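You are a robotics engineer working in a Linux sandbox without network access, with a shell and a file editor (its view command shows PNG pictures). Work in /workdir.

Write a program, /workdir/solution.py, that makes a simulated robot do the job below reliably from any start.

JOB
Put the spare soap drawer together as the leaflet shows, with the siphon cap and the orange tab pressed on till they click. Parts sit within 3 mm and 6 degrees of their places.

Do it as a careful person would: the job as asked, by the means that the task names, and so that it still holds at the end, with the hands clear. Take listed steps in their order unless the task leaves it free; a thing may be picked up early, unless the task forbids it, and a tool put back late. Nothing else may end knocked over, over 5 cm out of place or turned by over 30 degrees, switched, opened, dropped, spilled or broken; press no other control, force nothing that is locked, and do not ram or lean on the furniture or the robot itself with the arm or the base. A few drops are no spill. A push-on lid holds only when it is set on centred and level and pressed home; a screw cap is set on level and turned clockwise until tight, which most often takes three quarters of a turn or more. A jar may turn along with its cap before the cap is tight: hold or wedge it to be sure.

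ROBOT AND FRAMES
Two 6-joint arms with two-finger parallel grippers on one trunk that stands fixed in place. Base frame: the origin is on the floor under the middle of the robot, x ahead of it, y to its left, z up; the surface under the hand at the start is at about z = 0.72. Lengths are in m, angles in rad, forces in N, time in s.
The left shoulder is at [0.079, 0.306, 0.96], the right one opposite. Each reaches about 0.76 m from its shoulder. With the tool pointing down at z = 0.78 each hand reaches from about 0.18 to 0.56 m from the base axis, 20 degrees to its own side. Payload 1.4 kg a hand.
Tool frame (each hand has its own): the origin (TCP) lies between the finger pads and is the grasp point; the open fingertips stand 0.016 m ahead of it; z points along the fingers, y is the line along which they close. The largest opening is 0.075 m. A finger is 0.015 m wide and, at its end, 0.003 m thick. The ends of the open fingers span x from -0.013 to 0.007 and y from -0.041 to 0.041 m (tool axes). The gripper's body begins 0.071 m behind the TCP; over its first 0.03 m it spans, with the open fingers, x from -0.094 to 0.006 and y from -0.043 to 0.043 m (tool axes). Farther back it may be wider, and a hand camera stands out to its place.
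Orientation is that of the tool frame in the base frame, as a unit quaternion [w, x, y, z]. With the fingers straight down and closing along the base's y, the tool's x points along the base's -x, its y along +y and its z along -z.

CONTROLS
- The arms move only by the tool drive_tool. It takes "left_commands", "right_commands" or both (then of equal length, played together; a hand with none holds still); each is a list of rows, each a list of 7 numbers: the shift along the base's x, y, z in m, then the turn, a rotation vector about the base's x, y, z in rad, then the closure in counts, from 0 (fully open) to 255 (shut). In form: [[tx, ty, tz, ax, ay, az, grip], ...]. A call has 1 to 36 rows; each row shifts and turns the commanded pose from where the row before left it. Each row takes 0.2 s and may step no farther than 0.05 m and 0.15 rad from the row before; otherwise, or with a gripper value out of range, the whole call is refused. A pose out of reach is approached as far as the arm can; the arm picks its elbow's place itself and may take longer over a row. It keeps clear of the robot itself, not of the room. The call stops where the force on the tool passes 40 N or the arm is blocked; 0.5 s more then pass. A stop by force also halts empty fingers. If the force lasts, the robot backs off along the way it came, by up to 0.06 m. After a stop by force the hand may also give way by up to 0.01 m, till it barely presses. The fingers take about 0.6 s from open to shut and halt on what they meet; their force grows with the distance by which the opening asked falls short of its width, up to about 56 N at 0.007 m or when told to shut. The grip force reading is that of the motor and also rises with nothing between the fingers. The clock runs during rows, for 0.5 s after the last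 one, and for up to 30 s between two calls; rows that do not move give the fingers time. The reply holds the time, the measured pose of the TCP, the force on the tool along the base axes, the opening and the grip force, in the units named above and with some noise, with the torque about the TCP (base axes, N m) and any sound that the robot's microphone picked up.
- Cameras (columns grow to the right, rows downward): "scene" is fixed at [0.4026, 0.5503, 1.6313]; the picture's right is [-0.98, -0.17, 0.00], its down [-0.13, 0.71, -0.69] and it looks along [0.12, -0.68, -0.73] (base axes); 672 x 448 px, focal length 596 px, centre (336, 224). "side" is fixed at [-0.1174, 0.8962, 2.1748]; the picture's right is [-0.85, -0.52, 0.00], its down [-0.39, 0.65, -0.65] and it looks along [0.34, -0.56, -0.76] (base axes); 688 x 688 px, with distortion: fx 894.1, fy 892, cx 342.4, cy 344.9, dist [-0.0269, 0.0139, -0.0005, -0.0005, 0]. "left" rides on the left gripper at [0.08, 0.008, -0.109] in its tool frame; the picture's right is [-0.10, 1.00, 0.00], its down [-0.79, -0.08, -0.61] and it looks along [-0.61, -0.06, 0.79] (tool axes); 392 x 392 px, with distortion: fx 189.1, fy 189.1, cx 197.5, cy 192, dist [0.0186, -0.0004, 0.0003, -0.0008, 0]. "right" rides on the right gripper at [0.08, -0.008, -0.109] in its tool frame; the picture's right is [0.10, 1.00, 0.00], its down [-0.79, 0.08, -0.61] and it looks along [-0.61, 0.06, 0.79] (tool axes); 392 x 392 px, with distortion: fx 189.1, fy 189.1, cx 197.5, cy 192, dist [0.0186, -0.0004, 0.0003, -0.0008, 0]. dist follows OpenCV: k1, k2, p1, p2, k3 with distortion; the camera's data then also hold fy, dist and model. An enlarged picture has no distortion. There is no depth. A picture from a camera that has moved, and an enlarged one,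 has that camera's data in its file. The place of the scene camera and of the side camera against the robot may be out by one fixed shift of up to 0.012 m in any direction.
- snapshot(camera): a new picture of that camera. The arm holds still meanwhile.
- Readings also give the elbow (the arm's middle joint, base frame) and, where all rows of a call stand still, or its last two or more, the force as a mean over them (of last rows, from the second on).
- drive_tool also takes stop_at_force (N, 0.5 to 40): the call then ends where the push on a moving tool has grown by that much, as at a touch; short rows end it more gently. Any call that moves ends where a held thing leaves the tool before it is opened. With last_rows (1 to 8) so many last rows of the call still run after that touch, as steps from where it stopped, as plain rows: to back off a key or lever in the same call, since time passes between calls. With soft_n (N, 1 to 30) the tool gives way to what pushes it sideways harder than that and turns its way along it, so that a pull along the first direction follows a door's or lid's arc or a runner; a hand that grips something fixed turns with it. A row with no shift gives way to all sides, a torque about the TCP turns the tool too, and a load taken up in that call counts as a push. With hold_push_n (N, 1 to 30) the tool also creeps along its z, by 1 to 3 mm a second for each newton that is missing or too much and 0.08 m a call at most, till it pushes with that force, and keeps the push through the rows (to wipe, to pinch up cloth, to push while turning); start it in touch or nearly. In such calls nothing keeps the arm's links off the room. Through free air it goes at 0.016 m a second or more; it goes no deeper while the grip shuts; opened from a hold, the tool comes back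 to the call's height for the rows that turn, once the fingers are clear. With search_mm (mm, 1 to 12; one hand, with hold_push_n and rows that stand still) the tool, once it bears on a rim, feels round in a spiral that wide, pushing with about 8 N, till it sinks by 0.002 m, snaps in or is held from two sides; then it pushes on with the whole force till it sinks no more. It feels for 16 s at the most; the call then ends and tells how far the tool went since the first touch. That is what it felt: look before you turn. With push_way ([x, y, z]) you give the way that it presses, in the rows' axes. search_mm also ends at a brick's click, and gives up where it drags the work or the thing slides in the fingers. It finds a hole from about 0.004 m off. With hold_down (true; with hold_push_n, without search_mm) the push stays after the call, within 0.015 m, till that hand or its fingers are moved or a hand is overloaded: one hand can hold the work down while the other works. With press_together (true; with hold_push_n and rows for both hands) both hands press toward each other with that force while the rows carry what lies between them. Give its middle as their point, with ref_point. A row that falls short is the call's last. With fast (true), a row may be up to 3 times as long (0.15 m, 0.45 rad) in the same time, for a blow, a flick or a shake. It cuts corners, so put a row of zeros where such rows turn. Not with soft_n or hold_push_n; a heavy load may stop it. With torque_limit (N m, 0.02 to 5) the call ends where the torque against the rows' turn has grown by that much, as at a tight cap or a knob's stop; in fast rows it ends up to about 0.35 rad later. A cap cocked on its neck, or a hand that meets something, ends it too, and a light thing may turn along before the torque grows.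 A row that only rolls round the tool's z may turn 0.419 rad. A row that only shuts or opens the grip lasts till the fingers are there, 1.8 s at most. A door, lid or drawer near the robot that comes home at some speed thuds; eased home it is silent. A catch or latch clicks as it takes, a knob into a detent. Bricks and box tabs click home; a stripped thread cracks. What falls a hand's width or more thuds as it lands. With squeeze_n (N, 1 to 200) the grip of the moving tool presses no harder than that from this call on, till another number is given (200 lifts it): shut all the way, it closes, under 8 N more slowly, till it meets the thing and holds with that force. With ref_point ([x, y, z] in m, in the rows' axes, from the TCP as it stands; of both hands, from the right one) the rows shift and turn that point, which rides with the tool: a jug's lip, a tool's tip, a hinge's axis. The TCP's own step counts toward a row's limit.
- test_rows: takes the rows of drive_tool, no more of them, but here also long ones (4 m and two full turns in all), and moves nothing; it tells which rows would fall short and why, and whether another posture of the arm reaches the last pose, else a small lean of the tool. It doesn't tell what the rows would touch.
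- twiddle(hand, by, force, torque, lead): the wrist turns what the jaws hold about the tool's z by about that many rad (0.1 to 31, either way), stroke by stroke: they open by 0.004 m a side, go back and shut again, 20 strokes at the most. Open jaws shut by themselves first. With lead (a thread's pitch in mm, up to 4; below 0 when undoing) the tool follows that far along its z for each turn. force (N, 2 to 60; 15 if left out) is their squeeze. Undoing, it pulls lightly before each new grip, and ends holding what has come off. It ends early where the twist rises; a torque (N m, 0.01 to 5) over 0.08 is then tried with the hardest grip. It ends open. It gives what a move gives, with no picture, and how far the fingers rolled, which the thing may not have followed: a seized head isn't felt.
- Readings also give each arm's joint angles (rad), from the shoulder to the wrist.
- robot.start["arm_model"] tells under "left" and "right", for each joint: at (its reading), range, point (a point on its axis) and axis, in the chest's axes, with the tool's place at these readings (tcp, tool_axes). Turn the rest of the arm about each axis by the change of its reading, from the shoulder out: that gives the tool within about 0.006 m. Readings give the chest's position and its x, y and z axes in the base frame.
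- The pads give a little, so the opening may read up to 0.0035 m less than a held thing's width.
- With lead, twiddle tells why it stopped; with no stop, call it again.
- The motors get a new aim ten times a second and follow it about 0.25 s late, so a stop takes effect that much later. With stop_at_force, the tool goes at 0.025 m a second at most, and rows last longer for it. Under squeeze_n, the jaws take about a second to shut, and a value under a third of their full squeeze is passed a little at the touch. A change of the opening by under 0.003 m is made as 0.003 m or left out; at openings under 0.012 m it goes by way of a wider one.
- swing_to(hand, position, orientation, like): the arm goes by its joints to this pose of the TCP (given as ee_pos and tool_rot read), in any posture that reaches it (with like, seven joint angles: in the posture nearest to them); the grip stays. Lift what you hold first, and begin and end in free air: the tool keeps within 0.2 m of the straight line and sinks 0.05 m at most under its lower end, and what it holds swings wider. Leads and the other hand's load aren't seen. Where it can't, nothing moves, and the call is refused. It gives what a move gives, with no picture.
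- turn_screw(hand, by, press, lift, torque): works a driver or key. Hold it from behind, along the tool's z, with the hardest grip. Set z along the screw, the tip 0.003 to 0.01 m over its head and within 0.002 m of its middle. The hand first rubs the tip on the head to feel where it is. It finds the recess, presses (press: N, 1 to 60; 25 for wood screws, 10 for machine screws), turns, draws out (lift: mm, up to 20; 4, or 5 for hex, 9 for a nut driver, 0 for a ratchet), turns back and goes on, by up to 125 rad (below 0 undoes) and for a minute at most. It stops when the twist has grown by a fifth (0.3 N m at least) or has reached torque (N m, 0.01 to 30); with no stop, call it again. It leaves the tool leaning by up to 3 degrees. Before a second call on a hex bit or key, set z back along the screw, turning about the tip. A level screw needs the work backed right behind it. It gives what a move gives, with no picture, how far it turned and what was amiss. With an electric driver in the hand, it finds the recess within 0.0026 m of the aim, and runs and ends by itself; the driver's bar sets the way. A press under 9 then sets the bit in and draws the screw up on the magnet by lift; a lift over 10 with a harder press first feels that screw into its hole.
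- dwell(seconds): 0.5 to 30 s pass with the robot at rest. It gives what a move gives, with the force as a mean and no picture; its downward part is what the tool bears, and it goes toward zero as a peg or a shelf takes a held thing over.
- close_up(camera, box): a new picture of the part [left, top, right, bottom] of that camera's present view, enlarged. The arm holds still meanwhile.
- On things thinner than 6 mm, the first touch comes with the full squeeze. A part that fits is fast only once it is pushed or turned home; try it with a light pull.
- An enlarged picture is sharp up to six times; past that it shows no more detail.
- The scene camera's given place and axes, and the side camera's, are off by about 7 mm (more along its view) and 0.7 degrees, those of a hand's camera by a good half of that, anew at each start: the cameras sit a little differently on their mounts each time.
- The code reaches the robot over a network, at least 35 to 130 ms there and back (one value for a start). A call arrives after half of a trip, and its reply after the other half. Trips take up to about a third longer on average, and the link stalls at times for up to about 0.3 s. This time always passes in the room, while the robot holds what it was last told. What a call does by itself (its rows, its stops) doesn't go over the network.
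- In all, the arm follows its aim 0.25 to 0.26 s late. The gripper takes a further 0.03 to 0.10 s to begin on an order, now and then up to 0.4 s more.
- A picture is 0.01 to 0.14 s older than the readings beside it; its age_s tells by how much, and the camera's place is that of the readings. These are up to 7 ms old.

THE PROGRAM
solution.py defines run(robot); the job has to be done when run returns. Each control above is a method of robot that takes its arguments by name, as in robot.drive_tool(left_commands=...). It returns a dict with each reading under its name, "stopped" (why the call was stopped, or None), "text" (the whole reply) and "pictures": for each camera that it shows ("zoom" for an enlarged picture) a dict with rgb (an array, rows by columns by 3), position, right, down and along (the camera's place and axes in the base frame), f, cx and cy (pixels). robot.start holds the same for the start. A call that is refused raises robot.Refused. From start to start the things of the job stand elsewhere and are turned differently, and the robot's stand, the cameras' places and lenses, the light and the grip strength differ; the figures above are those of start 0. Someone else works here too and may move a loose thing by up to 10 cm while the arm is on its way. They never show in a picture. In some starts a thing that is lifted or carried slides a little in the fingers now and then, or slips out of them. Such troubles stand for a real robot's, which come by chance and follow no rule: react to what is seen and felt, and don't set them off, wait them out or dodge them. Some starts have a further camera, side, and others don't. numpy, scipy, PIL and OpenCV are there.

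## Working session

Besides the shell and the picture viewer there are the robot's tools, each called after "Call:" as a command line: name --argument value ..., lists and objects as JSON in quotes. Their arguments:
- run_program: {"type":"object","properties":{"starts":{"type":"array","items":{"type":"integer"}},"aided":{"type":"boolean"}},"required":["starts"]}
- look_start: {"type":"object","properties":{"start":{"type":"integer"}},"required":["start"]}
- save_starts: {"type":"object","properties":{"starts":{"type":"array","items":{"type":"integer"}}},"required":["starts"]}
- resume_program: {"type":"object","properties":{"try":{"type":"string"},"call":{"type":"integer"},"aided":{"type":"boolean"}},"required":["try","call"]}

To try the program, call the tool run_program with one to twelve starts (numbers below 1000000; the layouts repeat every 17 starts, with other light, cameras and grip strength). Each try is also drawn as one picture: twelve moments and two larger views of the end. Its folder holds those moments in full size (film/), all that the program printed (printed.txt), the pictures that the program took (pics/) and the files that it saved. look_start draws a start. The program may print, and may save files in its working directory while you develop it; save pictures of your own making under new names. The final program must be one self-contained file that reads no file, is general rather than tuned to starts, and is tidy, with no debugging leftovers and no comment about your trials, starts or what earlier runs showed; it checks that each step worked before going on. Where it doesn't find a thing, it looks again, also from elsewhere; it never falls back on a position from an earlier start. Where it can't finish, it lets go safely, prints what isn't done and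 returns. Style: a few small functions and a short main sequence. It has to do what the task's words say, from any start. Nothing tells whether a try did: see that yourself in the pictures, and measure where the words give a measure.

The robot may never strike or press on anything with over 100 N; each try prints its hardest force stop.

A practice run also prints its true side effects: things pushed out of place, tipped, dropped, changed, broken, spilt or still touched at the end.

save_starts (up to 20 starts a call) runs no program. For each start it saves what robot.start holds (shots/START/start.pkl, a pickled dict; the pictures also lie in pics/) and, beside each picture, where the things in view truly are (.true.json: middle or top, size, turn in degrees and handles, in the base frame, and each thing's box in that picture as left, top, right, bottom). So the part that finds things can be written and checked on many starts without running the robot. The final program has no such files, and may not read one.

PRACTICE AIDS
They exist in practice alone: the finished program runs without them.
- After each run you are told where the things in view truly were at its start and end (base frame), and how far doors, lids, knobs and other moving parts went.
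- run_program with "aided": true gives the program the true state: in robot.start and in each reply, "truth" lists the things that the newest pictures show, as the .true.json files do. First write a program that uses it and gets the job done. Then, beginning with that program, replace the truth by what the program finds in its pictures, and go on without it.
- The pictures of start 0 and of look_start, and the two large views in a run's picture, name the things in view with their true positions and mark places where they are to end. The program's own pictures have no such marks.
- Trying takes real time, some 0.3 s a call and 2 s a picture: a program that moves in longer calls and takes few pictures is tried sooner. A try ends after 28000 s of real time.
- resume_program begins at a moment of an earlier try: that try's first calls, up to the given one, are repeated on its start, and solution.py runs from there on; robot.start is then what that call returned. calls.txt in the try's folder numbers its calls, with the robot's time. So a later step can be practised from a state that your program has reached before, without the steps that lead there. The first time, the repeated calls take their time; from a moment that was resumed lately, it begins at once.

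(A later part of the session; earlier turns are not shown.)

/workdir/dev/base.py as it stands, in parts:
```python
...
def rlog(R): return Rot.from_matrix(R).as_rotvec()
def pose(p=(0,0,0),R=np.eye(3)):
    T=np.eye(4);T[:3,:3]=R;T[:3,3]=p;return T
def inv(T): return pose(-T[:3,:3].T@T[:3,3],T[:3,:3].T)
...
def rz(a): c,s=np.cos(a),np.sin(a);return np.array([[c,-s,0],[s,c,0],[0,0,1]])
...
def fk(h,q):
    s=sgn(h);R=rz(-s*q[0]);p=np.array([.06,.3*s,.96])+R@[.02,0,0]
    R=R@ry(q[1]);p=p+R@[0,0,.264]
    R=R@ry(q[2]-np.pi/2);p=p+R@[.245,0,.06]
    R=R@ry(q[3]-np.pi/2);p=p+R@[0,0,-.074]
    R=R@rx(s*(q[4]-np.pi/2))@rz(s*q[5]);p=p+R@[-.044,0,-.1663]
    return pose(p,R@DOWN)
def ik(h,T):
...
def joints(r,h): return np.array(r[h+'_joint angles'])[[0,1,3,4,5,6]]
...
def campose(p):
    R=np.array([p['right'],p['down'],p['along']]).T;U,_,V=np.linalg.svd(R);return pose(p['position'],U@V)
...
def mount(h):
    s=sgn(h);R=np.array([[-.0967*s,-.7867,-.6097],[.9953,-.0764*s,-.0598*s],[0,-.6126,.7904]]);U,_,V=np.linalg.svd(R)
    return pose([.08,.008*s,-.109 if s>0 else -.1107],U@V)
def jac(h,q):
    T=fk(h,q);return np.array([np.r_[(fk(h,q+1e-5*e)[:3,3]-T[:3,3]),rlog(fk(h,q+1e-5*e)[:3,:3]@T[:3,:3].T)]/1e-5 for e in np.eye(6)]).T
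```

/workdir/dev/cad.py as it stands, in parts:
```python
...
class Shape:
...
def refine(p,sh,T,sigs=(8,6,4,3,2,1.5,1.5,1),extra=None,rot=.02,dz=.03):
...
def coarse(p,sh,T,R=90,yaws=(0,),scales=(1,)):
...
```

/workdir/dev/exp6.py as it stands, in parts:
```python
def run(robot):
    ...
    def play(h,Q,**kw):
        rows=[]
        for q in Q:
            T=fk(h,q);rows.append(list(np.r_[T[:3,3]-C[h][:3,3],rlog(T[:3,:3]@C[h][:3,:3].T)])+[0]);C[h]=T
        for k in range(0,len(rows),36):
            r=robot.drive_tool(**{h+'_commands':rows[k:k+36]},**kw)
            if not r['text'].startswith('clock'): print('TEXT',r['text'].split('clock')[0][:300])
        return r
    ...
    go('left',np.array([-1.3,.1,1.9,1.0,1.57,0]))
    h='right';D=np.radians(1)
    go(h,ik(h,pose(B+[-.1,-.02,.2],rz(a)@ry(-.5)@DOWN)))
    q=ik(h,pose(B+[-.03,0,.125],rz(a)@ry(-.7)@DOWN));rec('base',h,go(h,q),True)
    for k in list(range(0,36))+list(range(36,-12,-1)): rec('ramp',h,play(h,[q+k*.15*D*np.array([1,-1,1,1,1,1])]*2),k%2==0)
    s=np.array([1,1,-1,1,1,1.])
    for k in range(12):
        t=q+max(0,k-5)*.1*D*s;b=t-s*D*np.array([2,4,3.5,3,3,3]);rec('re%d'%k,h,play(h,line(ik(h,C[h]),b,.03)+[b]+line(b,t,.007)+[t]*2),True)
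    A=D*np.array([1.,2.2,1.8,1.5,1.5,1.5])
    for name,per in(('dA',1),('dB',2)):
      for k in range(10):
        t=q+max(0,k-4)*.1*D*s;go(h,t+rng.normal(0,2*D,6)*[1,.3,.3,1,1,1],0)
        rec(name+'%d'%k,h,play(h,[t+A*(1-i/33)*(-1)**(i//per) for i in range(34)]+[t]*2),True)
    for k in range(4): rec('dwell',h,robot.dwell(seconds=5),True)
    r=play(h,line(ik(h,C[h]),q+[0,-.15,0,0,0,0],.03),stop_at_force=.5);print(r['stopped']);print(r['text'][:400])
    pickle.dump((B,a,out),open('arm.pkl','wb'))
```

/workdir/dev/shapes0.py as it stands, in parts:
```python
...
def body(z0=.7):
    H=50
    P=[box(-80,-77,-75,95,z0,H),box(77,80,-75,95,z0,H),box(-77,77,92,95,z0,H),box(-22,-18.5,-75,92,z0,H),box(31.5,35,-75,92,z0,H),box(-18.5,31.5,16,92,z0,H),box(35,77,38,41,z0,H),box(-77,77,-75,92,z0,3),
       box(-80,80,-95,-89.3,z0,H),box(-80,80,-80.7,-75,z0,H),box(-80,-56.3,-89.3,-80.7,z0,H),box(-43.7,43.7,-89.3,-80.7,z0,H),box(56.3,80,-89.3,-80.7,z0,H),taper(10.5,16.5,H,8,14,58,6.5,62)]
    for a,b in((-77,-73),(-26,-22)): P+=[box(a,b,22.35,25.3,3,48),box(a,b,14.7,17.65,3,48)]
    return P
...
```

```bash
cd /workdir; sed -i 's/A=D\*np.array(\[1.,2.2,1.8,1.5,1.5,1.5\])/A=D*np.array([1.,2.2,-1.8,1.5,1.5,1.5])/; s/(-1)\*\*(i\/\/per) for/(-1)**(i\/\/per)*min(1,i\/2) for/' dev/exp6.py; cat dev/base.py dev/exp6.py > solution.py; cat > dev/arm4.py <<'E'
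from shapes0 import *
sh=Shape(body(),3.)
for s in sys.argv[1:]:
    B,a,out=pickle.load(open(f'../runs/{s}/arm.pkl','rb'));TB=pose(B,rz(a-np.pi/2));D=None;res=[]
    for tag,h,p,r,qc in out:
        T=None
        if p is not None:
            if D is None: T=coarse(p,sh,TB,R=30,yaws=(-.06,0,.06))
            else: T=D
            T,sc=refine(p,sh,T,sigs=(4,3,2,1.5,1,1),rot=.06);D=T;T=TB@inv(T)@campose(p)@inv(mount(h))
        res.append((tag,qc,joints(r,h),T))
    pickle.dump(res,open(f'/tmp/{s}.pkl','wb'))
    q0,r0,T0=res[0][1:];t0=ik(h,T0)
    R=[x for x in res if x[0]=='ramp'];C=np.degrees([x[1]-q0 for x in R]);Q=np.degrees([x[2]-q0 for x in R])
    im=np.full((800,1500,3),255,np.uint8)
    for j in range(6):
        o=np.array([j%3*500+250,j//3*400+200]);f=lambda c,q:(o+np.c_[c-c.mean(),-(q-q.mean())]*55).astype(np.int32)
        cv2.polylines(im,[f(C[:,j],Q[:,j])],False,(255,0,0),1)
        for u in f(C[:,j],Q[:,j]): cv2.circle(im,tuple(map(int,u)),2,(255,0,0),-1)
        k=[i for i,x in enumerate(R) if x[3] is not None];t=np.degrees([ik(h,R[i][3])[j] for i in k]);cv2.polylines(im,[f(C[k,j],t)],False,(0,0,255),1)
    cv2.imwrite(f'/workdir/m{1+sys.argv[1:].index(s)}.png',im)
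    for tag,qc,q,T in res:
        if tag not in('ramp',): print(tag,np.degrees(qc-q).round(2),np.degrees(qc-ik(h,T)+t0-r0).round(2),((fk(h,qc)[:3,3]-T[:3,3]+T0[:3,3]-fk(h,r0)[:3,3])*1e3).round(1))
E
```

```text
(no output)
```

Call:
run_program --starts '[3,9]' --aided true

```text
start 3: the program crashed; ended at 181 s after 168 calls; force stops 0; side effects: none; picture: runs/009_start3/film.png
truly, at the start (base frame, m): liquid gate middle [0.339, 0.218, 0.759], turned 3.0 degrees; powder sieve middle [0.275, 0.325, 0.76], turned -174.0 degrees; softener cup middle [0.429, -0.156, 0.757], turned 32.0 degrees; softener grid middle [0.323, -0.337, 0.736], turned 96.0 degrees; drawer front panel middle [0.471, 0.258, 0.763], turned 78.0 degrees; siphon cap middle [0.44, -0.368, 0.737], turned 20.0 degrees; release tab middle [0.33, -0.089, 0.736], turned 159.0 degrees; soap drawer board middle [0.46, 0.004, 0.732], turned -87.0 degrees; soap drawer body middle [0.52, 0.007, 0.758], turned -87.0 degrees
truly, at the end (base frame, m): liquid gate middle [0.339, 0.218, 0.759], turned 3.0 degrees; powder sieve middle [0.275, 0.325, 0.76], turned -174.0 degrees; softener cup middle [0.429, -0.156, 0.757], turned 32.0 degrees; softener grid middle [0.323, -0.337, 0.736], turned 96.0 degrees; drawer front panel middle [0.471, 0.258, 0.763], turned 78.0 degrees; siphon cap middle [0.44, -0.368, 0.737], turned 20.0 degrees; release tab middle [0.33, -0.089, 0.736], turned 159.0 degrees; soap drawer body middle [0.52, 0.007, 0.758], turned -87.0 degrees; soap drawer board middle [0.46, 0.004, 0.732], turned -87.0 degrees; soap drawer leaflet middle [0.788, 0.143, 0.853], turned -85.0 degrees
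Traceback (most recent call last):
  File "solution.py", line 79, in run
    rec(name+'%d'%k,h,play(h,[t+A*(1-i/33)*(-1)**(i//per)*min(1,i/2) for i in range(34)]+[t]*2),True)
                      ~~~~^^^^^^^^^^^^^^^^^^^^^^^^^^^^^^^^^^^^^^^^^^^^^^^^^^^^^^^^^^^^^^^^^^^^^
  File "solution.py", line 59, in play
    r=robot.drive_tool(**{h+'_commands':rows[k:k+36]},**kw)
Refused: row 1 steps farther than a row can; nothing moved

start 9: the program crashed; ended at 180 s after 168 calls; force stops 0; side effects: none; picture: runs/009_start9/film.png
truly, at the start (base frame, m): liquid gate middle [0.415, 0.258, 0.759], turned -3.0 degrees; powder sieve middle [0.448, 0.173, 0.76], turned -42.0 degrees; softener cup middle [0.551, -0.233, 0.757], turned 119.0 degrees; softener grid middle [0.431, -0.285, 0.74], turned 100.0 degrees; drawer front panel middle [0.542, 0.272, 0.763], turned 69.0 degrees; siphon cap middle [0.537, 0.137, 0.737], turned -109.0 degrees; release tab middle [0.399, -0.014, 0.736], turned 179.0 degrees; soap drawer board middle [0.512, 0.032, 0.732], turned -93.0 degrees; soap drawer body middle [0.572, 0.029, 0.758], turned -93.0 degrees
truly, at the end (base frame, m): liquid gate middle [0.415, 0.258, 0.759], turned -3.0 degrees; powder sieve middle [0.448, 0.173, 0.76], turned -42.0 degrees; softener cup middle [0.551, -0.233, 0.757], turned 119.0 degrees; softener grid middle [0.431, -0.285, 0.74], turned 100.0 degrees; drawer front panel middle [0.542, 0.272, 0.763], turned 69.0 degrees; siphon cap middle [0.537, 0.137, 0.737], turned -109.0 degrees; release tab middle [0.399, -0.014, 0.736], turned 179.0 degrees; soap drawer body middle [0.572, 0.029, 0.758], turned -93.0 degrees; soap drawer board middle [0.512, 0.032, 0.732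], turned -93.0 degrees; soap drawer leaflet middle [0.85, 0.002, 0.853], turned -84.0 degrees
Traceback (most recent call last):
  File "solution.py", line 79, in run
    rec(name+'%d'%k,h,play(h,[t+A*(1-i/33)*(-1)**(i//per)*min(1,i/2) for i in range(34)]+[t]*2),True)
                      ~~~~^^^^^^^^^^^^^^^^^^^^^^^^^^^^^^^^^^^^^^^^^^^^^^^^^^^^^^^^^^^^^^^^^^^^^
  File "solution.py", line 59, in play
    r=robot.drive_tool(**{h+'_commands':rows[k:k+36]},**kw)
Refused: row 1 steps farther than a row can; nothing moved
```

```bash
cd /workdir; python3 - <<'E'
s=open('dev/exp6.py').read()
s=s.replace("T=fk(h,q);rows.append(list(np.r_[T[:3,3]-C[h][:3,3],rlog(T[:3,:3]@C[h][:3,:3].T)])+[0]);C[h]=T","T=fk(h,q);d=np.r_[T[:3,3]-C[h][:3,3],rlog(T[:3,:3]@C[h][:3,:3].T)];n=int(max(np.linalg.norm(d[:3])/.049,np.linalg.norm(d[3:])/.149))+1;rows+=[list(d/n)+[0]]*n;C[h]=T")
open('dev/exp6.py','w').write(s)
E
cat dev/base.py dev/exp6.py > solution.py
```

```text
(no output)
```

Call:
run_program --starts '[3,9]' --aided true

```text
start 3: the program ran to its end; ended at 343 s after 224 calls; force stops 0; side effects: none; picture: runs/010_start3/film.png
truly, at the start (base frame, m): liquid gate middle [0.339, 0.218, 0.759], turned 3.0 degrees; powder sieve middle [0.275, 0.325, 0.76], turned -174.0 degrees; softener cup middle [0.429, -0.156, 0.757], turned 32.0 degrees; softener grid middle [0.323, -0.337, 0.736], turned 96.0 degrees; drawer front panel middle [0.471, 0.258, 0.763], turned 78.0 degrees; siphon cap middle [0.44, -0.368, 0.737], turned 20.0 degrees; release tab middle [0.33, -0.089, 0.736], turned 159.0 degrees; soap drawer board middle [0.46, 0.004, 0.732], turned -87.0 degrees; soap drawer body middle [0.52, 0.007, 0.758], turned -87.0 degrees
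truly, at the end (base frame, m): liquid gate middle [0.339, 0.218, 0.759], turned 3.0 degrees; powder sieve middle [0.275, 0.325, 0.76], turned -174.0 degrees; softener cup middle [0.429, -0.156, 0.757], turned 32.0 degrees; softener grid middle [0.323, -0.337, 0.736], turned 96.0 degrees; drawer front panel middle [0.471, 0.258, 0.763], turned 78.0 degrees; siphon cap middle [0.44, -0.368, 0.737], turned 20.0 degrees; release tab middle [0.33, -0.089, 0.736], turned 159.0 degrees; soap drawer body middle [0.52, 0.007, 0.758], turned -87.0 degrees; soap drawer board middle [0.46, 0.004, 0.732], turned -87.0 degrees; soap drawer leaflet middle [0.788, 0.143, 0.853], turned -85.0 degrees
stopped in row 1 (right hand): the force on the tool changed by as much as was asked; the commanded pose now lies on the row's line, as far along as the tool got
clock: 342.9
left_ee_pos: [0.1358, 0.5753, 0.928]
left_tool_rot: [0.046, -0.608, 0.792, 0.041]
left_wrist_force: [-0.1, 0.4, 0.6]
left_wrist_torque: [-0.03, -0.01, 0.0]
left_grip_width: 0.075
left_grip_force: 0.0
left_joint angles: [-1.299, 0.124, 0.0, 1.887, 1.007, 1.581, 0.012]
left_elbow: [0.0741, 0.351, 1.222]
right_ee_pos: [0.4869, 0.0131, 0.8499]
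right_tool_rot: [0.341, -0.026, 0.94, 0.004]

start 9: the program ran to its end; ended at 344 s after 224 calls; force stops 0; side effects: none; picture: runs/010_start9/film.png
truly, at the start (base frame, m): liquid gate middle [0.415, 0.258, 0.759], turned -3.0 degrees; powder sieve middle [0.448, 0.173, 0.76], turned -42.0 degrees; softener cup middle [0.551, -0.233, 0.757], turned 119.0 degrees; softener grid middle [0.431, -0.285, 0.74], turned 100.0 degrees; drawer front panel middle [0.542, 0.272, 0.763], turned 69.0 degrees; siphon cap middle [0.537, 0.137, 0.737], turned -109.0 degrees; release tab middle [0.399, -0.014, 0.736], turned 179.0 degrees; soap drawer board middle [0.512, 0.032, 0.732], turned -93.0 degrees; soap drawer body middle [0.572, 0.029, 0.758], turned -93.0 degrees
truly, at the end (base frame, m): liquid gate middle [0.415, 0.258, 0.759], turned -3.0 degrees; powder sieve middle [0.448, 0.173, 0.76], turned -42.0 degrees; softener cup middle [0.551, -0.233, 0.757], turned 119.0 degrees; drawer front panel middle [0.542, 0.272, 0.763], turned 69.0 degrees; siphon cap middle [0.537, 0.137, 0.737], turned -109.0 degrees; release tab middle [0.399, -0.014, 0.736], turned 179.0 degrees; soap drawer body middle [0.572, 0.029, 0.758], turned -93.0 degrees; soap drawer board middle [0.512, 0.032, 0.732], turned -93.0 degrees; soap drawer leaflet middle [0.85, 0.002, 0.853], turned -84.0 degrees
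stopped in row 1 (right hand): the force on the tool changed by as much as was asked; the commanded pose now lies on the row's line, as far along as the tool got
clock: 344.4
left_ee_pos: [0.1363, 0.5733, 0.9288]
left_tool_rot: [0.047, -0.606, 0.793, 0.04]
left_wrist_force: [0.1, 0.0, -0.8]
left_wrist_torque: [0.03, 0.03, 0.01]
left_grip_width: 0.075
left_grip_force: 0.1
left_joint angles: [-1.295, 0.115, 0.0, 1.894, 1.009, 1.578, 0.009]
left_elbow: [0.0741, 0.3481, 1.2221]
right_ee_pos: [0.5452, 0.0348, 0.8526]
right_tool_rot: [0.342, 0.025, 0.939, -0.013
```

```bash
cd /workdir/dev; python3 arm4.py 010_start3 010_start9
```

```text
base [-0.48  1.25  0.49 -0.63  0.86 -0.36] [-0.48  1.25  0.49 -0.63  0.86 -0.36] [  2.1  -7.5 -12.3]
re0 [ 0.44  1.54 -1.23  1.03  0.97  0.45] [ 1.72  3.6  -5.63  5.62  2.9   2.03] [-3.7  8.9 -6.9]
re1 [ 0.61  1.25 -0.71  0.45  1.09  0.45] [ 1.85  3.27 -5.11  4.99  2.97  1.95] [-4.2  9.8 -5.8]
re2 [ 0.44  1.42 -1.11  0.86  0.69  0.45] [ 1.66  3.5  -5.43  5.29  2.52  1.94] [-3.7  9.6 -6.7]
re3 [ 0.49  1.25 -0.71  0.51  0.97  0.45] [ 1.83  3.27 -5.09  5.02  2.92  1.98] [-4.3  9.6 -6. ]
re4 [ 0.44  1.42 -1.11  0.74  0.69  0.33] [ 1.64  3.48 -5.5   5.27  2.51  1.89] [-3.3  9.7 -6.2]
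re5 [ 0.32  1.42 -0.82  0.45  0.8   0.45] [ 1.56  3.47 -5.16  4.92  2.63  2.02] [-3.1  8.6 -7.4]
re6 [ 0.42  1.46 -0.92  0.55  0.79  0.43] [ 1.72  3.49 -5.26  5.05  2.65  1.98] [-3.9  9.7 -7.2]
re7 [ 0.29  1.56 -1.08  0.65  0.6   0.36] [ 1.59  3.58 -5.45  5.12  2.49  1.93] [-2.9  9.5 -7. ]
re8 [ 0.51  1.55 -1.01  0.81  0.87  0.86] [ 1.76  3.58 -5.35  5.34  2.78  2.34] [-4.5  9.5 -7.9]
re9 [ 0.61  1.82 -1.63  1.14  0.97  0.62] [ 1.91  3.92 -5.92  5.61  2.8   2.13] [-4.2 11.3 -8. ]
re10 [ 0.54  1.75 -1.32  0.84  1.07  0.32] [ 1.81  3.8  -5.65  5.32  2.96  1.92] [-3.5 10.  -7.8]
re11 [ 0.64  1.56 -0.91  0.54  1.    0.42] [ 1.84  3.63 -5.27  5.    2.84  2.02] [-4.3 10.2 -8.1]
dA0 [ 0.09  0.85 -0.31  0.23 -0.    0.22] [ 1.11  2.86 -4.73  4.79  1.79  1.74] [-2.4  6.6 -4.9]
dA1 [ 0.32  0.85 -0.31 -0.06 -0.    0.05] [ 1.48  2.84 -4.72  4.45  1.8   1.52] [-3.3 10.  -4. ]
dA2 [ 0.21  0.62 -0.42 -0.06 -0.    0.16] [ 1.39  2.74 -4.91  4.49  1.8   1.68] [-2.1 10.1 -2.1]
dA3 [ 0.09  0.62 -0.48  0.05 -0.12  0.05] [ 1.33  2.71 -4.94  4.58  1.71  1.59] [-2.   9.7 -2. ]
dA4 [ 0.09  0.62 -0.48  0.05 -0.12  0.05] [ 1.27  2.71 -4.92  4.58  1.74  1.57] [-1.7  9.1 -2. ]
dA5 [ 0.19  0.72 -0.41 -0.36 -0.13  0.26] [ 1.4   2.79 -4.84  4.21  1.7   1.74] [-1.9 10.9 -2.6]
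dA6 [ 0.29  0.76 -0.39 -0.26  0.49  0.25] [ 1.39  2.81 -4.82  4.24  2.28  1.79] [-1.1  9.3 -2.5]
dA7 [ 0.22  0.75 -0.38 -0.28  0.41  0.12] [ 1.38  2.84 -4.85  4.3   2.2   1.65] [-1.3  9.2 -2.7]
dA8 [-0.08  0.85 -0.48  0.22  0.11  0.22] [ 0.89  2.92 -4.92  4.81  1.83  1.72] [-0.4  5.4 -4.2]
dA9 [ 0.13  0.95 -0.52  0.04  0.5   0.26] [ 1.15  2.96 -4.96  4.58  2.27  1.73] [-0.5  6.9 -3.6]
dB0 [ 0.09  0.16 -0.19 -0.06  0.17  0.33] [ 1.19  2.14 -4.6   4.49  1.99  1.81] [-1.1  8.   1.5]
dB1 [ 0.04  0.16 -0.19 -0.23  0.11  0.05] [ 1.    2.15 -4.67  4.25  1.94  1.53] [0.8 7.2 2.2]
dB2 [-0.08  0.05  0.09 -0.35  0.11  0.05] [ 1.    2.02 -4.3   4.21  1.88  1.57] [-0.5  6.4  1.2]
dB3 [-0.31 -0.18  0.09 -0.23 -0.12 -0.18] [ 0.79  1.81 -4.33  4.32  1.7   1.4 ] [0.5 5.2 2.9]
dB4 [-0.31 -0.18  0.21 -0.23 -0.   -0.07] [ 0.76  1.83 -4.2   4.26  1.8   1.43] [0.4 4.4 2.1]
dB5 [-0.38 -0.08  0.51 -0.48  0.1  -0.14] [ 0.84  1.95 -3.88  4.08  1.92  1.38] [-0.8  3.9 -0.4]
dB6 [-0.39 -0.27  0.58 -0.43 -0.09 -0.38] [ 0.77  1.73 -3.77  4.11  1.75  1.21] [-0.8  3.4  0.8]
dB7 [-0.41 -0.57  0.42 -0.28 -0.22 -0.17] [ 0.67  1.41 -3.89  4.16  1.61  1.32] [0.3 3.8 4.1]
dB8 [-0.48 -0.59  0.72 -0.35 -0.23 -0.24] [ 0.65  1.34 -3.63  4.05  1.58  1.31] [-0.2  3.2  3.4]
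dB9 [-0.5  -0.54  0.62 -0.25 -0.3  -0.14] [ 0.63  1.34 -3.72  4.18  1.5   1.34] [-0.2  3.2  3.7]
dwell [-0.5  -0.54  0.62 -0.25 -0.3  -0.14] [ 0.63  1.35 -3.73  4.19  1.5   1.35] [-0.2  3.2  3.7]
dwell [-0.5  -0.54  0.62 -0.25 -0.3  -0.14] [ 0.63  1.35 -3.74  4.2   1.5   1.35] [-0.2  3.2  3.7]
dwell [-0.5  -0.54  0.62 -0.25 -0.3  -0.14] [ 0.63  1.35 -3.73  4.19  1.51  1.34] [-0.2  3.2  3.7]
dwell [-0.5  -0.54  0.62 -0.25 -0.3  -0.14] [ 0.63  1.35 -3.75  4.21  1.5   1.35] [-0.2  3.2  3.6]
base [-0.23  1.25  0.2  -1.4   0.98 -0.39] [-0.23  1.25  0.2  -1.4   0.98 -0.39] [  4.5  -3.2 -10.4]
re0 [ 0.46  1.13 -0.32  0.38  0.98  0.53] [ 0.14 -0.63  2.44 -1.09 -0.7   0.09] [-5.9 -0.4 -7.2]
re1 [ 0.57  1.42 -0.84  0.61  1.1   0.65] [ 0.2  -0.42  2.05 -0.96 -0.71  0.14] [-5.6  0.7 -7.1]
re2 [ 0.46  1.25 -0.21  0.27  1.1   0.65] [ 0.09 -0.76  2.82 -1.44 -0.81  0.04] [-5.9 -0.6 -7.7]
re3 [ 0.46  1.71 -0.61  0.9   1.1   0.53] [ 0.04 -0.35  2.61 -0.94 -0.87  0.03] [ -7.   -1.9 -11.6]
re4 [ 0.46  1.65 -1.01  0.78  0.98  0.53] [ 0.1  -0.41  2.32 -1.16 -0.93  0.01] [-5.7  0.  -8.7]
re5 [ 0.46  1.25 -0.72  0.61  0.98  0.53] [ 0.08 -0.62  2.27 -1.06 -0.76  0.04] [-5.2 -0.4 -6.4]
re6 [ 0.5   1.52 -0.94  0.77  1.08  0.52] [ 0.18 -0.25  1.86 -0.71 -0.56  0.08] [-5.7 -0.1 -8.1]
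re7 [ 0.48  1.51 -0.52  0.47  0.9   0.5 ] [ 0.07 -0.46  2.7  -1.39 -0.93 -0.02] [ -6.1  -0.6 -10.2]
re8 [ 0.47  1.55 -0.33  0.39  1.05  0.43] [ 0.12 -0.28  2.46 -1.12 -0.66 -0.01] [ -6.2  -1.1 -10.8]
re9 [ 0.4   1.93 -1.41  1.01  0.87  0.3 ] [ 0.09  0.02  1.59 -0.67 -0.88 -0.15] [-5.1 -0.  -9.3]
re10 [ 0.55  1.81 -0.93  0.88  1.2   0.74] [ 0.22  0.02  1.94 -0.63 -0.55  0.19] [ -6.7  -0.5 -11.2]
re11 [ 0.48  1.91 -0.81  0.81  0.95  0.44] [ 0.02 -0.32  2.72 -1.26 -0.97 -0.17] [ -6.4  -1.7 -11.9]
dA0 [-0.    0.5  -0.03 -0.31 -0.22  0.02] [ 0.13  0.67 -0.41  0.04 -0.17  0.1 ] [-0.6  2.  -4.3]
dA1 [ 0.17  0.5   0.25 -0.42 -0.11  0.02] [ 0.48  0.53  0.17 -0.35 -0.14  0.1 ] [-3.2  4.3 -5.8]
dA2 [-0.    0.5  -0.43 -0.14 -0.11  0.02] [ 0.31  0.63 -0.85  0.26 -0.09  0.15] [-0.5  4.  -1.6]
dA3 [ 0.05  0.45  0.08 -0.42 -0.22  0.02] [ 0.39  0.63 -0.34 -0.03 -0.23  0.18] [-2.1  4.4 -4.2]
dA4 [-0.12  0.5  -0.32 -0.14 -0.05 -0.1 ] [ 0.06  0.63 -0.62  0.13 -0.    0.06] [ 0.5  1.4 -2.7]
dA5 [-0.02  0.55  0.27 -0.49 -0.12 -0.06] [ 0.31  0.64  0.02 -0.29 -0.11  0.04] [-2.   2.9 -6. ]
dA6 [-0.03  0.65  0.05 -0.39  0.27  0.04] [ 0.28  0.71 -0.29 -0.07  0.28  0.15] [-1.   2.  -4.9]
dA7 [-0.05  0.75 -0.05 -0.41 -0.04 -0.09] [ 0.21  0.77 -0.34 -0.2   0.05  0.08] [-0.4  2.3 -5.1]
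dA8 [-0.23  0.62  0.08 -0.19 -0.05 -0.1 ] [-0.14  0.75 -0.38  0.1  -0.03  0.01] [ 0.8 -1.1 -5.3]
dA9 [-0.13  0.72 -0.25 -0.09  0.05 -0.06] [-0.04  0.84 -0.56  0.19  0.15 -0.02] [ 0.7 -0.6 -5.1]
dB0 [-0.12 -0.18 -0.21 -0.14 -0.05 -0.16] [ 0.08 -0.07 -0.62  0.15 -0.01 -0.1 ] [1.4 2.2 4.1]
dB1 [-0.12 -0.3   0.77 -0.59  0.07 -0.1 ] [ 0.02 -0.23  0.51 -0.43  0.08  0.04] [-0.1 -0.1 -0. ]
dB2 [-0.   -0.59  1.4  -0.71 -0.05  0.02] [ 0.18 -0.53  1.07 -0.46  0.04  0.15] [-2.5  0.3 -0.5]
dB3 [-0.   -0.76  1.97 -1.    0.07  0.02] [ 0.21 -0.61  1.59 -0.71  0.08  0.12] [-3.6 -0.3 -2.4]
dB4 [ 0.05 -0.99  2.49 -1.4   0.18  0.02] [ 0.2  -0.95  2.23 -1.2   0.22  0.1 ] [-3.6 -0.9 -1.9]
dB5 [-0.02 -1.17  2.56 -1.3  -0.01  0.12] [ 0.2  -1.07  2.24 -1.03 -0.    0.24] [-4.2 -0.6 -1.2]
dB6 [-0.03 -1.76  2.69 -1.83 -0.14  0.04] [ 0.15 -1.54  2.07 -1.36 -0.12  0.16] [-1.8  1.   5. ]
dB7 [ 0.07 -1.89  3.28 -1.61 -0.15  0.2 ] [ 0.2  -1.65  2.75 -1.26 -0.12  0.33] [-4.5 -0.4  1.8]
dB8 [ 0.05 -1.9   3.86 -2.03  0.06  0.13] [ 0.28 -1.69  3.3  -1.62  0.08  0.26] [-5.5 -0.9 -0.4]
dB9 [ 0.1  -1.8   3.48 -1.81 -0.01 -0.  ] [ 0.24 -1.58  3.02 -1.39  0.05  0.17] [-5.1 -1.1 -0.2]
dwell [ 0.1  -1.8   3.48 -1.81 -0.01 -0.  ] [ 0.24 -1.59  3.03 -1.41  0.04  0.16] [-5.1 -1.1 -0.2]
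dwell [ 0.1  -1.8   3.48 -1.81 -0.01 -0.  ] [ 0.24 -1.59  3.03 -1.4   0.05  0.16] [-5.1 -1.1 -0.2]
dwell [ 0.1  -1.8   3.48 -1.81 -0.01 -0.  ] [ 0.24 -1.57  2.99 -1.37  0.05  0.17] [-5.1 -1.1 -0.2]
dwell [ 0.1  -1.8   3.48 -1.81 -0.01 -0.  ] [ 0.24 -1.58  3.02 -1.39  0.05  0.17] [-5.2 -1.1 -0.2]
```

View /workdir/m1.png

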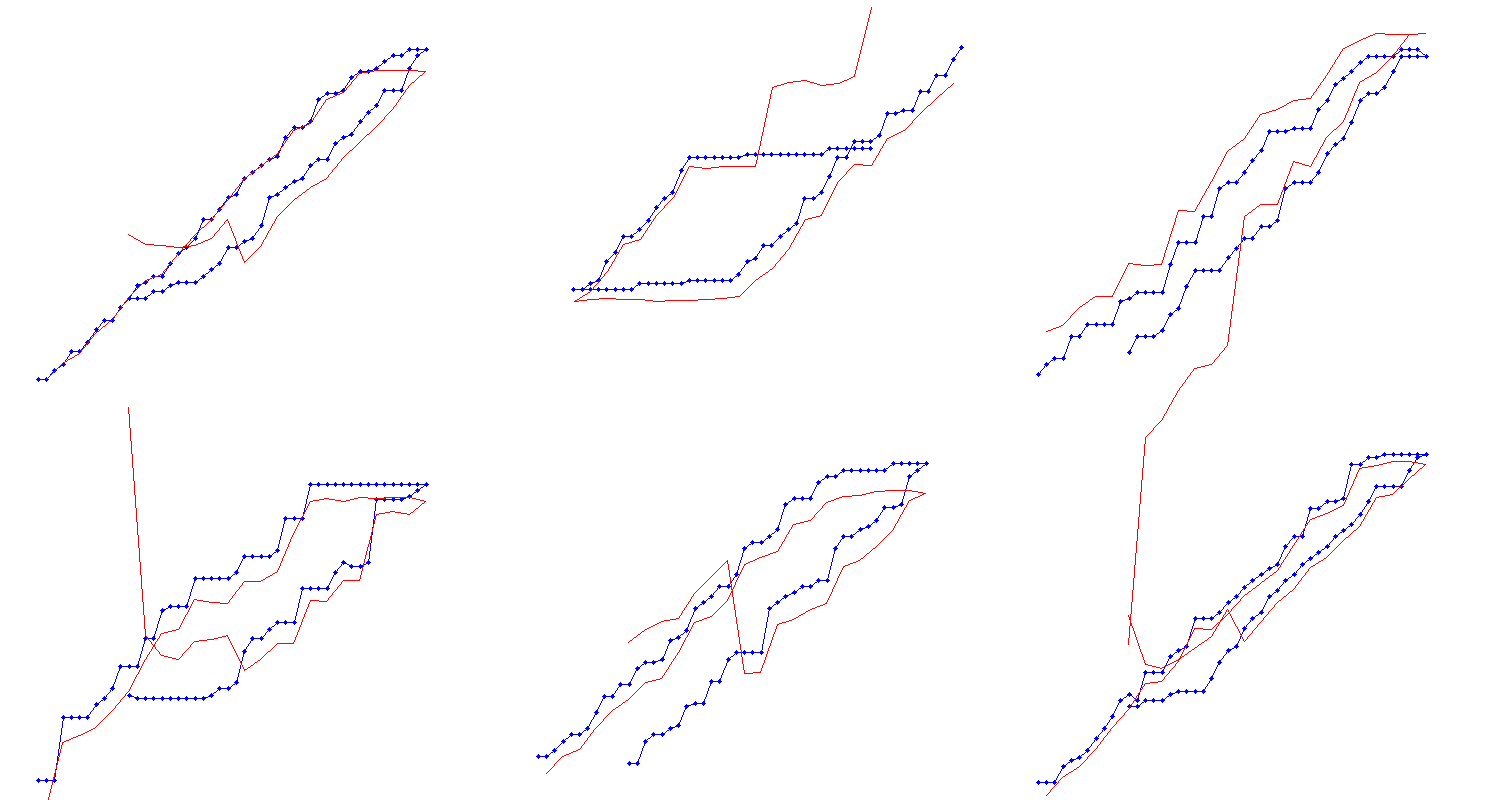

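View /workdir/m2.png

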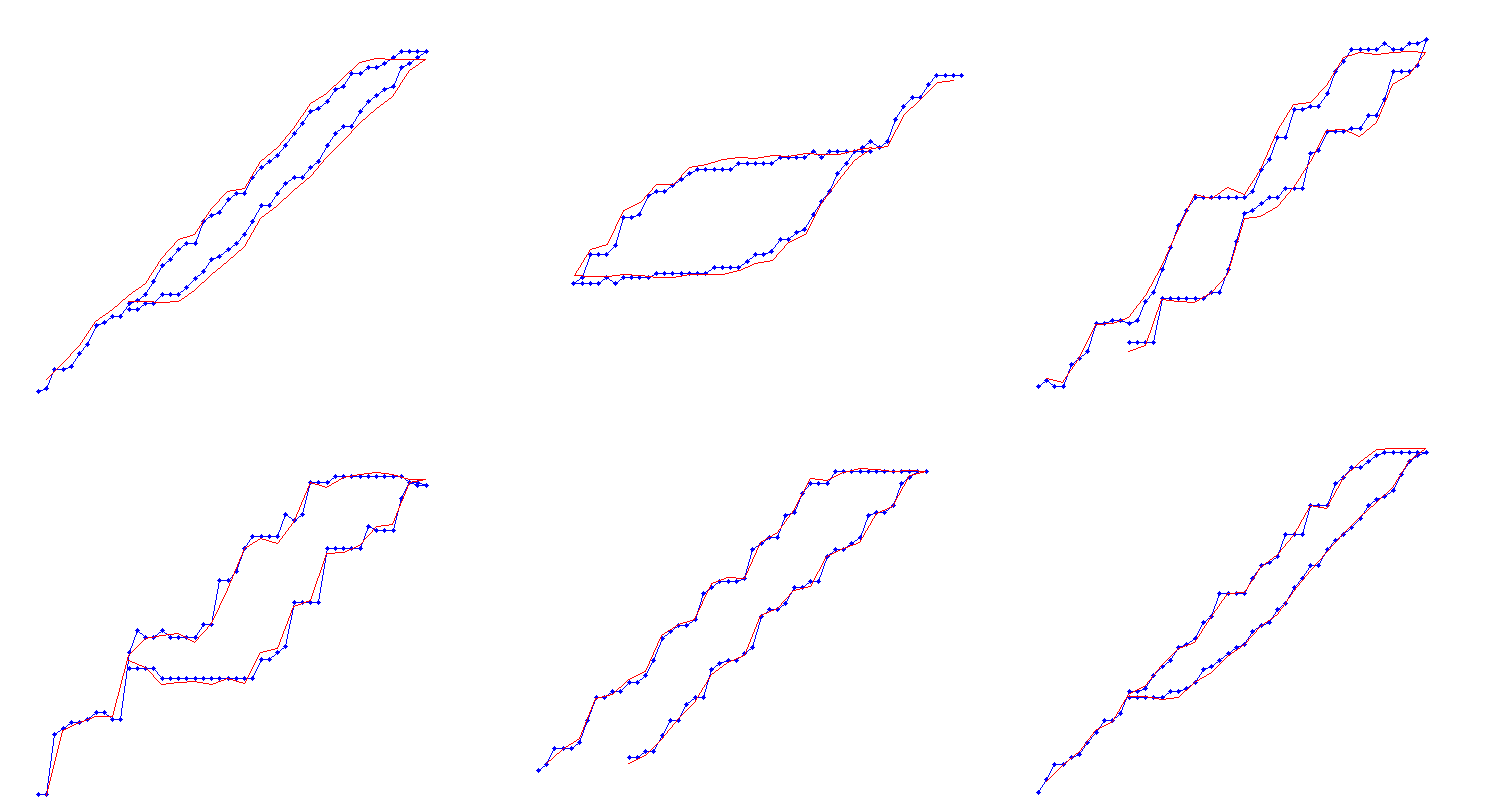

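```bash
cd /workdir/dev; cat > arm5.py <<'E'
from base import *
import sys
for s in sys.argv[1:]:
    B,a,out=pickle.load(open(f'../runs/{s}/arm.pkl','rb'));L=[];Tq=[]
    for tag,h,p,r,qc in out:
        q=joints(r,h);w=np.r_[r[h+'_wrist_force'],r[h+'_wrist_torque']];tau=-jac(h,q).T@w
        L.append(np.degrees(qc-q));Tq.append(tau)
    L=np.array(L);Tq=np.array(Tq);n=98
    for j in range(6):
        c=np.polyfit(Tq[:n,j],L[:n,j],1);print(j,'K',(57.3/c[0]).round(1),'off',c[1].round(2),'res',np.std(L[:n,j]-np.polyval(c,Tq[:n,j])).round(2),'sd',L[:n,j].std().round(2))
    K=np.array([80,80,80,10,10,10.])
    for i in list(range(8,30))+list(range(85,len(out)-3)):
        tag,h,p,r,qc=out[i];q=joints(r,h);A=fk(h,q+Tq[i]/K);C=fk(h,qc)
        print(tag,L[i].round(2),np.degrees(Tq[i]/K).round(2),((C[:3,3]-A[:3,3])*1e3).round(1),np.degrees(rlog(C[:3,:3]@A[:3,:3].T)).round(1))
print(out[90][3]['text'])
E
python3 arm5.py 010_start9
```

```text
0 K 720.7 off 0.03 res 0.39 sd 0.39
1 K -60.1 off 0.11 res 1.14 sd 1.22
2 K 116.8 off -0.14 res 0.37 sd 0.55
3 K 68.7 off 0.1 res 0.63 sd 0.86
4 K 37.2 off 0.31 res 0.71 sd 0.74
5 K -26.4 off 0.15 res 0.4 sd 0.45
ramp [0.42 0.26 0.44 0.11 0.94 0.49] [ 0.39  0.46  0.11 -0.93 -1.17  0.56] [-1.  -8.3 -0.2] [-2.2 -0.3 -1. ]
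ramp [0.39 0.22 0.59 0.26 0.98 0.53] [-0.15 -0.01  0.04  0.41  0.42  0.12] [-4.1  2.  -4.9] [-0.5  0.2 -0.1]
ramp [0.43 0.07 0.74 0.41 1.13 0.45] [ 0.18  0.28  0.45  2.77 -0.19 -0.37] [6.8 4.7 4.7] [ 1.1 -2.5 -1. ]
ramp [ 0.35 -0.08  0.78  0.56  0.76  0.54] [ 0.16  0.06  0.08  0.44 -0.24 -0.1 ] [-2.1 -2.5 -2.2] [-0.7 -0.1 -0.8]
ramp [ 0.44 -0.23  0.93  0.71  0.8   0.58] [ 0.01  0.45  0.42  1.87 -0.13  0.04] [1.5 3.9 5.9] [ 0.6 -1.6 -0.4]
ramp [ 0.48 -0.27  0.68  0.86  0.89  0.61] [-0.1   0.24  0.44  2.86  0.58 -0.51] [3.  9.7 6.6] [ 2.  -2.  -0.4]
ramp [ 0.51 -0.42  0.31  1.01  1.04  0.65] [-0.01  0.6   0.66  3.26  0.24 -0.45] [ 7.5 11.1 15.3] [ 2.5 -3.3 -0.7]
ramp [ 0.49 -0.57 -0.05  1.16  1.08  0.74] [-0.13  0.49  0.75  4.46  0.43 -0.46] [11.6 16.5 19.3] [ 3.7 -4.4 -0.6]
ramp [ 0.41 -0.72  0.04  1.31  1.11  0.66] [-0.09  0.61  0.94  5.66  0.4  -0.61] [16.2 19.  23.5] [ 4.6 -5.5 -0.8]
ramp [ 0.28 -0.87  0.07  1.12  0.69  0.7 ] [-0.13  0.54  0.59  2.89  0.19 -0.29] [ 7.4 10.7 19. ] [ 2.7 -3.1 -0.6]
ramp [ 0.43 -0.9   0.11  1.27  0.72  0.79] [-0.02 -0.    0.49  4.13  0.76 -0.38] [ 8.3 14.1 14.3] [ 3.5 -3.2 -0.5]
ramp [ 0.35 -1.05  0.26  1.3   0.87  0.71] [-0.2   0.09  0.6   4.66  0.99 -0.71] [ 9.3 16.8 16.8] [ 4.2 -3.7 -0.5]
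ramp [ 0.33 -1.2   0.24  1.34  0.91  0.75] [ 0.18  0.35  0.7   4.5  -0.26 -0.43] [14.  10.9 22. ] [ 3.4 -4.6 -1.3]
ramp [ 0.36 -1.35  0.39  0.69  0.77  0.61] [ 0.14 -0.04  0.23  2.12  0.13 -0.13] [ 5.1  5.6 13.8] [ 1.8 -2.4 -0.7]
ramp [ 0.51 -1.5   0.54  0.84  0.92  0.59] [-0.39 -0.13  0.51  4.87  1.56 -0.84] [ 7.5 21.8 16.9] [ 4.9 -3.8  0.1]
ramp [ 0.49 -1.59  0.06  0.99  0.96  0.51] [-0.35  0.52  1.01  6.32  1.08 -0.73] [17.1 27.5 30.4] [ 6.4 -6.3 -0.1]
ramp [ 0.52 -1.63  0.15  1.14  1.11  0.66] [-0.33  0.23  0.84  6.09  1.61 -0.95] [13.9 26.5 25.9] [ 6.3 -5.4 -0.2]
ramp [ 0.39 -1.66 -0.04  0.31  0.8   0.52] [-0.21  0.1   0.1   0.46  0.52  0.02] [ 0.2  7.4 17.8] [ 1.5 -1.7  0.1]
ramp [ 0.31 -1.7   0.11  0.46  0.84  0.5 ] [-0.05 -0.21  0.07  1.34  0.64 -0.09] [ 2.5  6.8 15. ] [ 1.8 -1.9 -0.2]
ramp [ 0.34 -1.85  0.26  0.61  0.99  0.54] [ 0.24 -0.18  0.3   3.31 -0.02 -0.34] [11.1  8.5 19.9] [ 2.9 -3.9 -1. ]
ramp [ 0.49 -1.94  0.35  0.76  1.02  0.57] [ 0.23 -0.04  0.45  3.95 -0.02 -0.45] [12.2 11.7 22.8] [ 3.5 -4.5 -1. ]
ramp [ 0.36 -1.75  0.5   0.91  1.06  0.55] [-0.17 -0.06  0.49  4.33  1.13 -0.68] [ 8.9 16.3 19.3] [ 4.3 -3.8 -0.4]
re0 [ 0.46  1.13 -0.32  0.38  0.98  0.53] [ 0.75 -0.22 -0.71 -5.22 -1.9   0.99] [-13.2 -25.6 -24.8] [-6.8  4.2 -1.6]
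re1 [ 0.57  1.42 -0.84  0.61  1.1   0.65] [ 0.83 -0.58 -1.14 -7.31 -1.94  1.31] [-20.  -31.3 -36. ] [-8.8  6.4 -1.6]
re2 [ 0.46  1.25 -0.21  0.27  1.1   0.65] [ 0.36 -0.56 -0.86 -5.06 -0.74  0.66] [-17.6 -19.7 -31.1] [-6.1  5.1 -1. ]
re3 [ 0.46  1.71 -0.61  0.9   1.1   0.53] [ 0.13 -0.03 -0.48 -3.81 -0.66  0.74] [-14.9 -14.2 -24.1] [-5.2  4.  -0.5]
re4 [ 0.46  1.65 -1.01  0.78  0.98  0.53] [ 0.28 -0.53 -1.1  -7.18 -0.88  1.1 ] [-24.  -24.3 -37.3] [-8.   7.  -0.5]
re5 [ 0.46  1.25 -0.72  0.61  0.98  0.53] [ 0.29 -0.11 -0.7  -5.4  -0.94  0.86] [-17.2 -19.  -23.6] [-6.1  4.7 -0.7]
re6 [ 0.5   1.52 -0.94  0.77  1.08  0.52] [-0.01 -0.19 -0.61 -4.34 -0.24  0.49] [-17.  -11.8 -23.6] [-4.9  4.4 -0.3]
re7 [ 0.48  1.51 -0.52  0.47  0.9   0.5 ] [ 0.43 -0.25 -0.71 -4.95 -1.26  0.89] [-15.7 -20.2 -27.6] [-6.3  4.6 -0.9]
re8 [ 0.47  1.55 -0.33  0.39  1.05  0.43] [ 0.26 -0.32 -0.74 -4.91 -0.69  0.79] [-17.7 -18.3 -30. ] [-6.1  5.  -0.5]
re9 [ 0.4   1.93 -1.41  1.01  0.87  0.3 ] [ 0.33 -0.29 -0.73 -4.94 -0.98  0.56] [-15.4 -18.8 -27.9] [-6.1  4.8 -0.8]
re10 [ 0.55  1.81 -0.93  0.88  1.2   0.74] [ 0.36 -0.17 -0.55 -3.94 -1.    0.73] [-13.2 -16.2 -24.6] [-5.5  3.8 -1.1]
re11 [ 0.48  1.91 -0.81  0.81  0.95  0.44] [ 0.07  0.03 -0.53 -4.51 -0.47  0.52] [-17.2 -13.9 -25.8] [-5.3  4.6 -0.3]
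dA0 [-0.    0.5  -0.03 -0.31 -0.22  0.02] [ 0.15  0.16 -0.02 -0.69 -0.6   0.04] [-0.1 -3.5 -3.6] [-0.7  0.3 -0.3]
dA1 [ 0.17  0.5   0.25 -0.42 -0.11  0.02] [-0.12  0.33  0.41  2.1   0.16 -0.18] [5.8 9.6 3. ] [ 1.9 -1.8  0.3]
dA2 [-0.    0.5  -0.43 -0.14 -0.11  0.02] [ 0.02 -0.29 -0.59 -3.79 -0.25  0.29] [-11.9 -10.7 -15.3] [-3.2  3.5  0.1]
dA3 [ 0.05  0.45  0.08 -0.42 -0.22  0.02] [ 0.1  -0.63 -1.   -6.01 -0.45  0.71] [-20.3 -18.5 -28.1] [-5.5  5.9  0.3]
dA4 [-0.12  0.5  -0.32 -0.14 -0.05 -0.1 ] [ 0.15  0.14  0.04 -0.19 -0.51  0.12] [ 2.8 -3.1 -1.1] [-0.5 -0.2 -0.3]
dA5 [-0.02  0.55  0.27 -0.49 -0.12 -0.06] [ 0.44 -0.6  -0.82 -4.66 -0.86  0.64] [-13.3 -20.2 -25.5] [-5.   4.6 -0.4]
dA6 [-0.03  0.65  0.05 -0.39  0.27  0.04] [-0.13  0.22  0.1  -0.01  0.02  0.05] [ 0.5  0.8 -3.1] [-0.2 -0.1 -0. ]
dA7 [-0.05  0.75 -0.05 -0.41 -0.04 -0.09] [-0.02  0.09 -0.01 -0.6  -0.05  0.3 ] [-1.2 -1.7 -6.5] [-0.8  0.6  0.3]
dA8 [-0.23  0.62  0.08 -0.19 -0.05 -0.1 ] [ 0.15 -0.54 -1.   -6.37 -0.66  0.77] [-19.4 -24.1 -29.7] [-6.3  6.2 -0.1]
dA9 [-0.13  0.72 -0.25 -0.09  0.05 -0.06] [-0.16  0.01 -0.11 -1.03  0.37 -0.05] [-3.9 -1.7 -7.9] [-0.8  1.3  0.2]
dB0 [-0.12 -0.18 -0.21 -0.14 -0.05 -0.16] [-0.19  0.17 -0.03 -0.88  0.25  0.03] [-1.9  0.3  3.1] [-0.1  0.3  0.4]
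dB1 [-0.12 -0.3   0.77 -0.59  0.07 -0.1 ] [-0.14 -0.23 -0.39 -2.51  0.39  0.03] [-10.   -6.8  -9.9] [-1.8  2.5  0.3]
dB2 [-0.   -0.59  1.4  -0.71 -0.05  0.02] [-0.09  0.4   0.49  2.74  0.22 -0.4 ] [7.8 8.7 9.2] [ 2.7 -2.6 -0.1]
dB3 [-0.   -0.76  1.97 -1.    0.07  0.02] [ 0.35 -0.29 -0.37 -1.96 -0.48  0.21] [ -7.2 -12.7 -10.9] [-2.3  1.9 -0.5]
dB4 [ 0.05 -0.99  2.49 -1.4   0.18  0.02] [-0.27 -0.35 -0.09  0.56  0.8  -0.26] [-4.8  2.9 -6.5] [0.6 0.3 0.4]
dB5 [-0.02 -1.17  2.56 -1.3  -0.01  0.12] [-0.13  0.07  0.18  1.26  0.37 -0.28] [0.1 3.2 1.8] [ 1.4 -0.9  0. ]
dB6 [-0.03 -1.76  2.69 -1.83 -0.14  0.04] [-0.01 -0.31 -0.32 -1.5   0.3   0.23] [-7.6 -5.1 -3.6] [-0.6  1.2  0.4]
dB7 [ 0.07 -1.89  3.28 -1.61 -0.15  0.2 ] [ 0.1  -0.46 -0.65 -3.87 -0.35  0.52] [-17.1 -15.4 -13.7] [-3.4  3.6  0.1]
dB8 [ 0.05 -1.9   3.86 -2.03  0.06  0.13] [-0.18 -0.26 -0.42 -2.61  0.25  0.05] [-15.2  -8.7 -10.9] [-1.9  2.6  0.3]
dB9 [ 0.1  -1.8   3.48 -1.81 -0.01 -0.  ] [ 0.2  -0.32 -0.31 -1.46 -0.27  0.37] [-8.5 -9.6 -7.4] [-1.7  1.4  0. ]
dwell [ 0.1  -1.8   3.48 -1.81 -0.01 -0.  ] [-0.08  0.04  0.   -0.08  0.16 -0.03] [-5.2 -1.3  0.1] [0.2 0.  0.2]
clock: 122.0
left_ee_pos: [0.1361, 0.5733, 0.929]
left_tool_rot: [0.047, -0.606, 0.793, 0.04]
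left_wrist_force: [1.5, 2.0, 0.5]
left_mean force: [1.04, 1.85, 0.35]
left_wrist_torque: [0.01, 0.0, 0.01]
left_grip_width: 0.075
left_grip_force: 0.0
left_joint angles: [-1.297, 0.115, 0.0, 1.892, 1.009, 1.58, 0.007]
left_elbow: [0.0741, 0.3481, 1.2221]
right_ee_pos: [0.5453, 0.0283, 0.8622]
right_tool_rot: [0.345, 0.024, 0.938, 0.001]
right_wrist_force: [-3.4, -3.2, 0.5]
right_mean force: [-3.5, -3.83, -0.61]
right_wrist_torque: [0.03, 0.0, 0.03]
right_grip_width: 0.075
right_grip_force: 0.0
right_joint angles: [0.674, 0.956, 0.0, 0.986, 0.621, 2.0, 0.595]
right_elbow: [0.244, -0.153, 1.112]
right joints allow a turn about the tool's z of: [1.396, -2.618]
chest position: [0.0001, -0.0002, 0.9601]
chest axes: [[1.0, 0.0, 0.0], [0.0, 1.0, 0.0], [0.0, 0.0, 1.0]]
```

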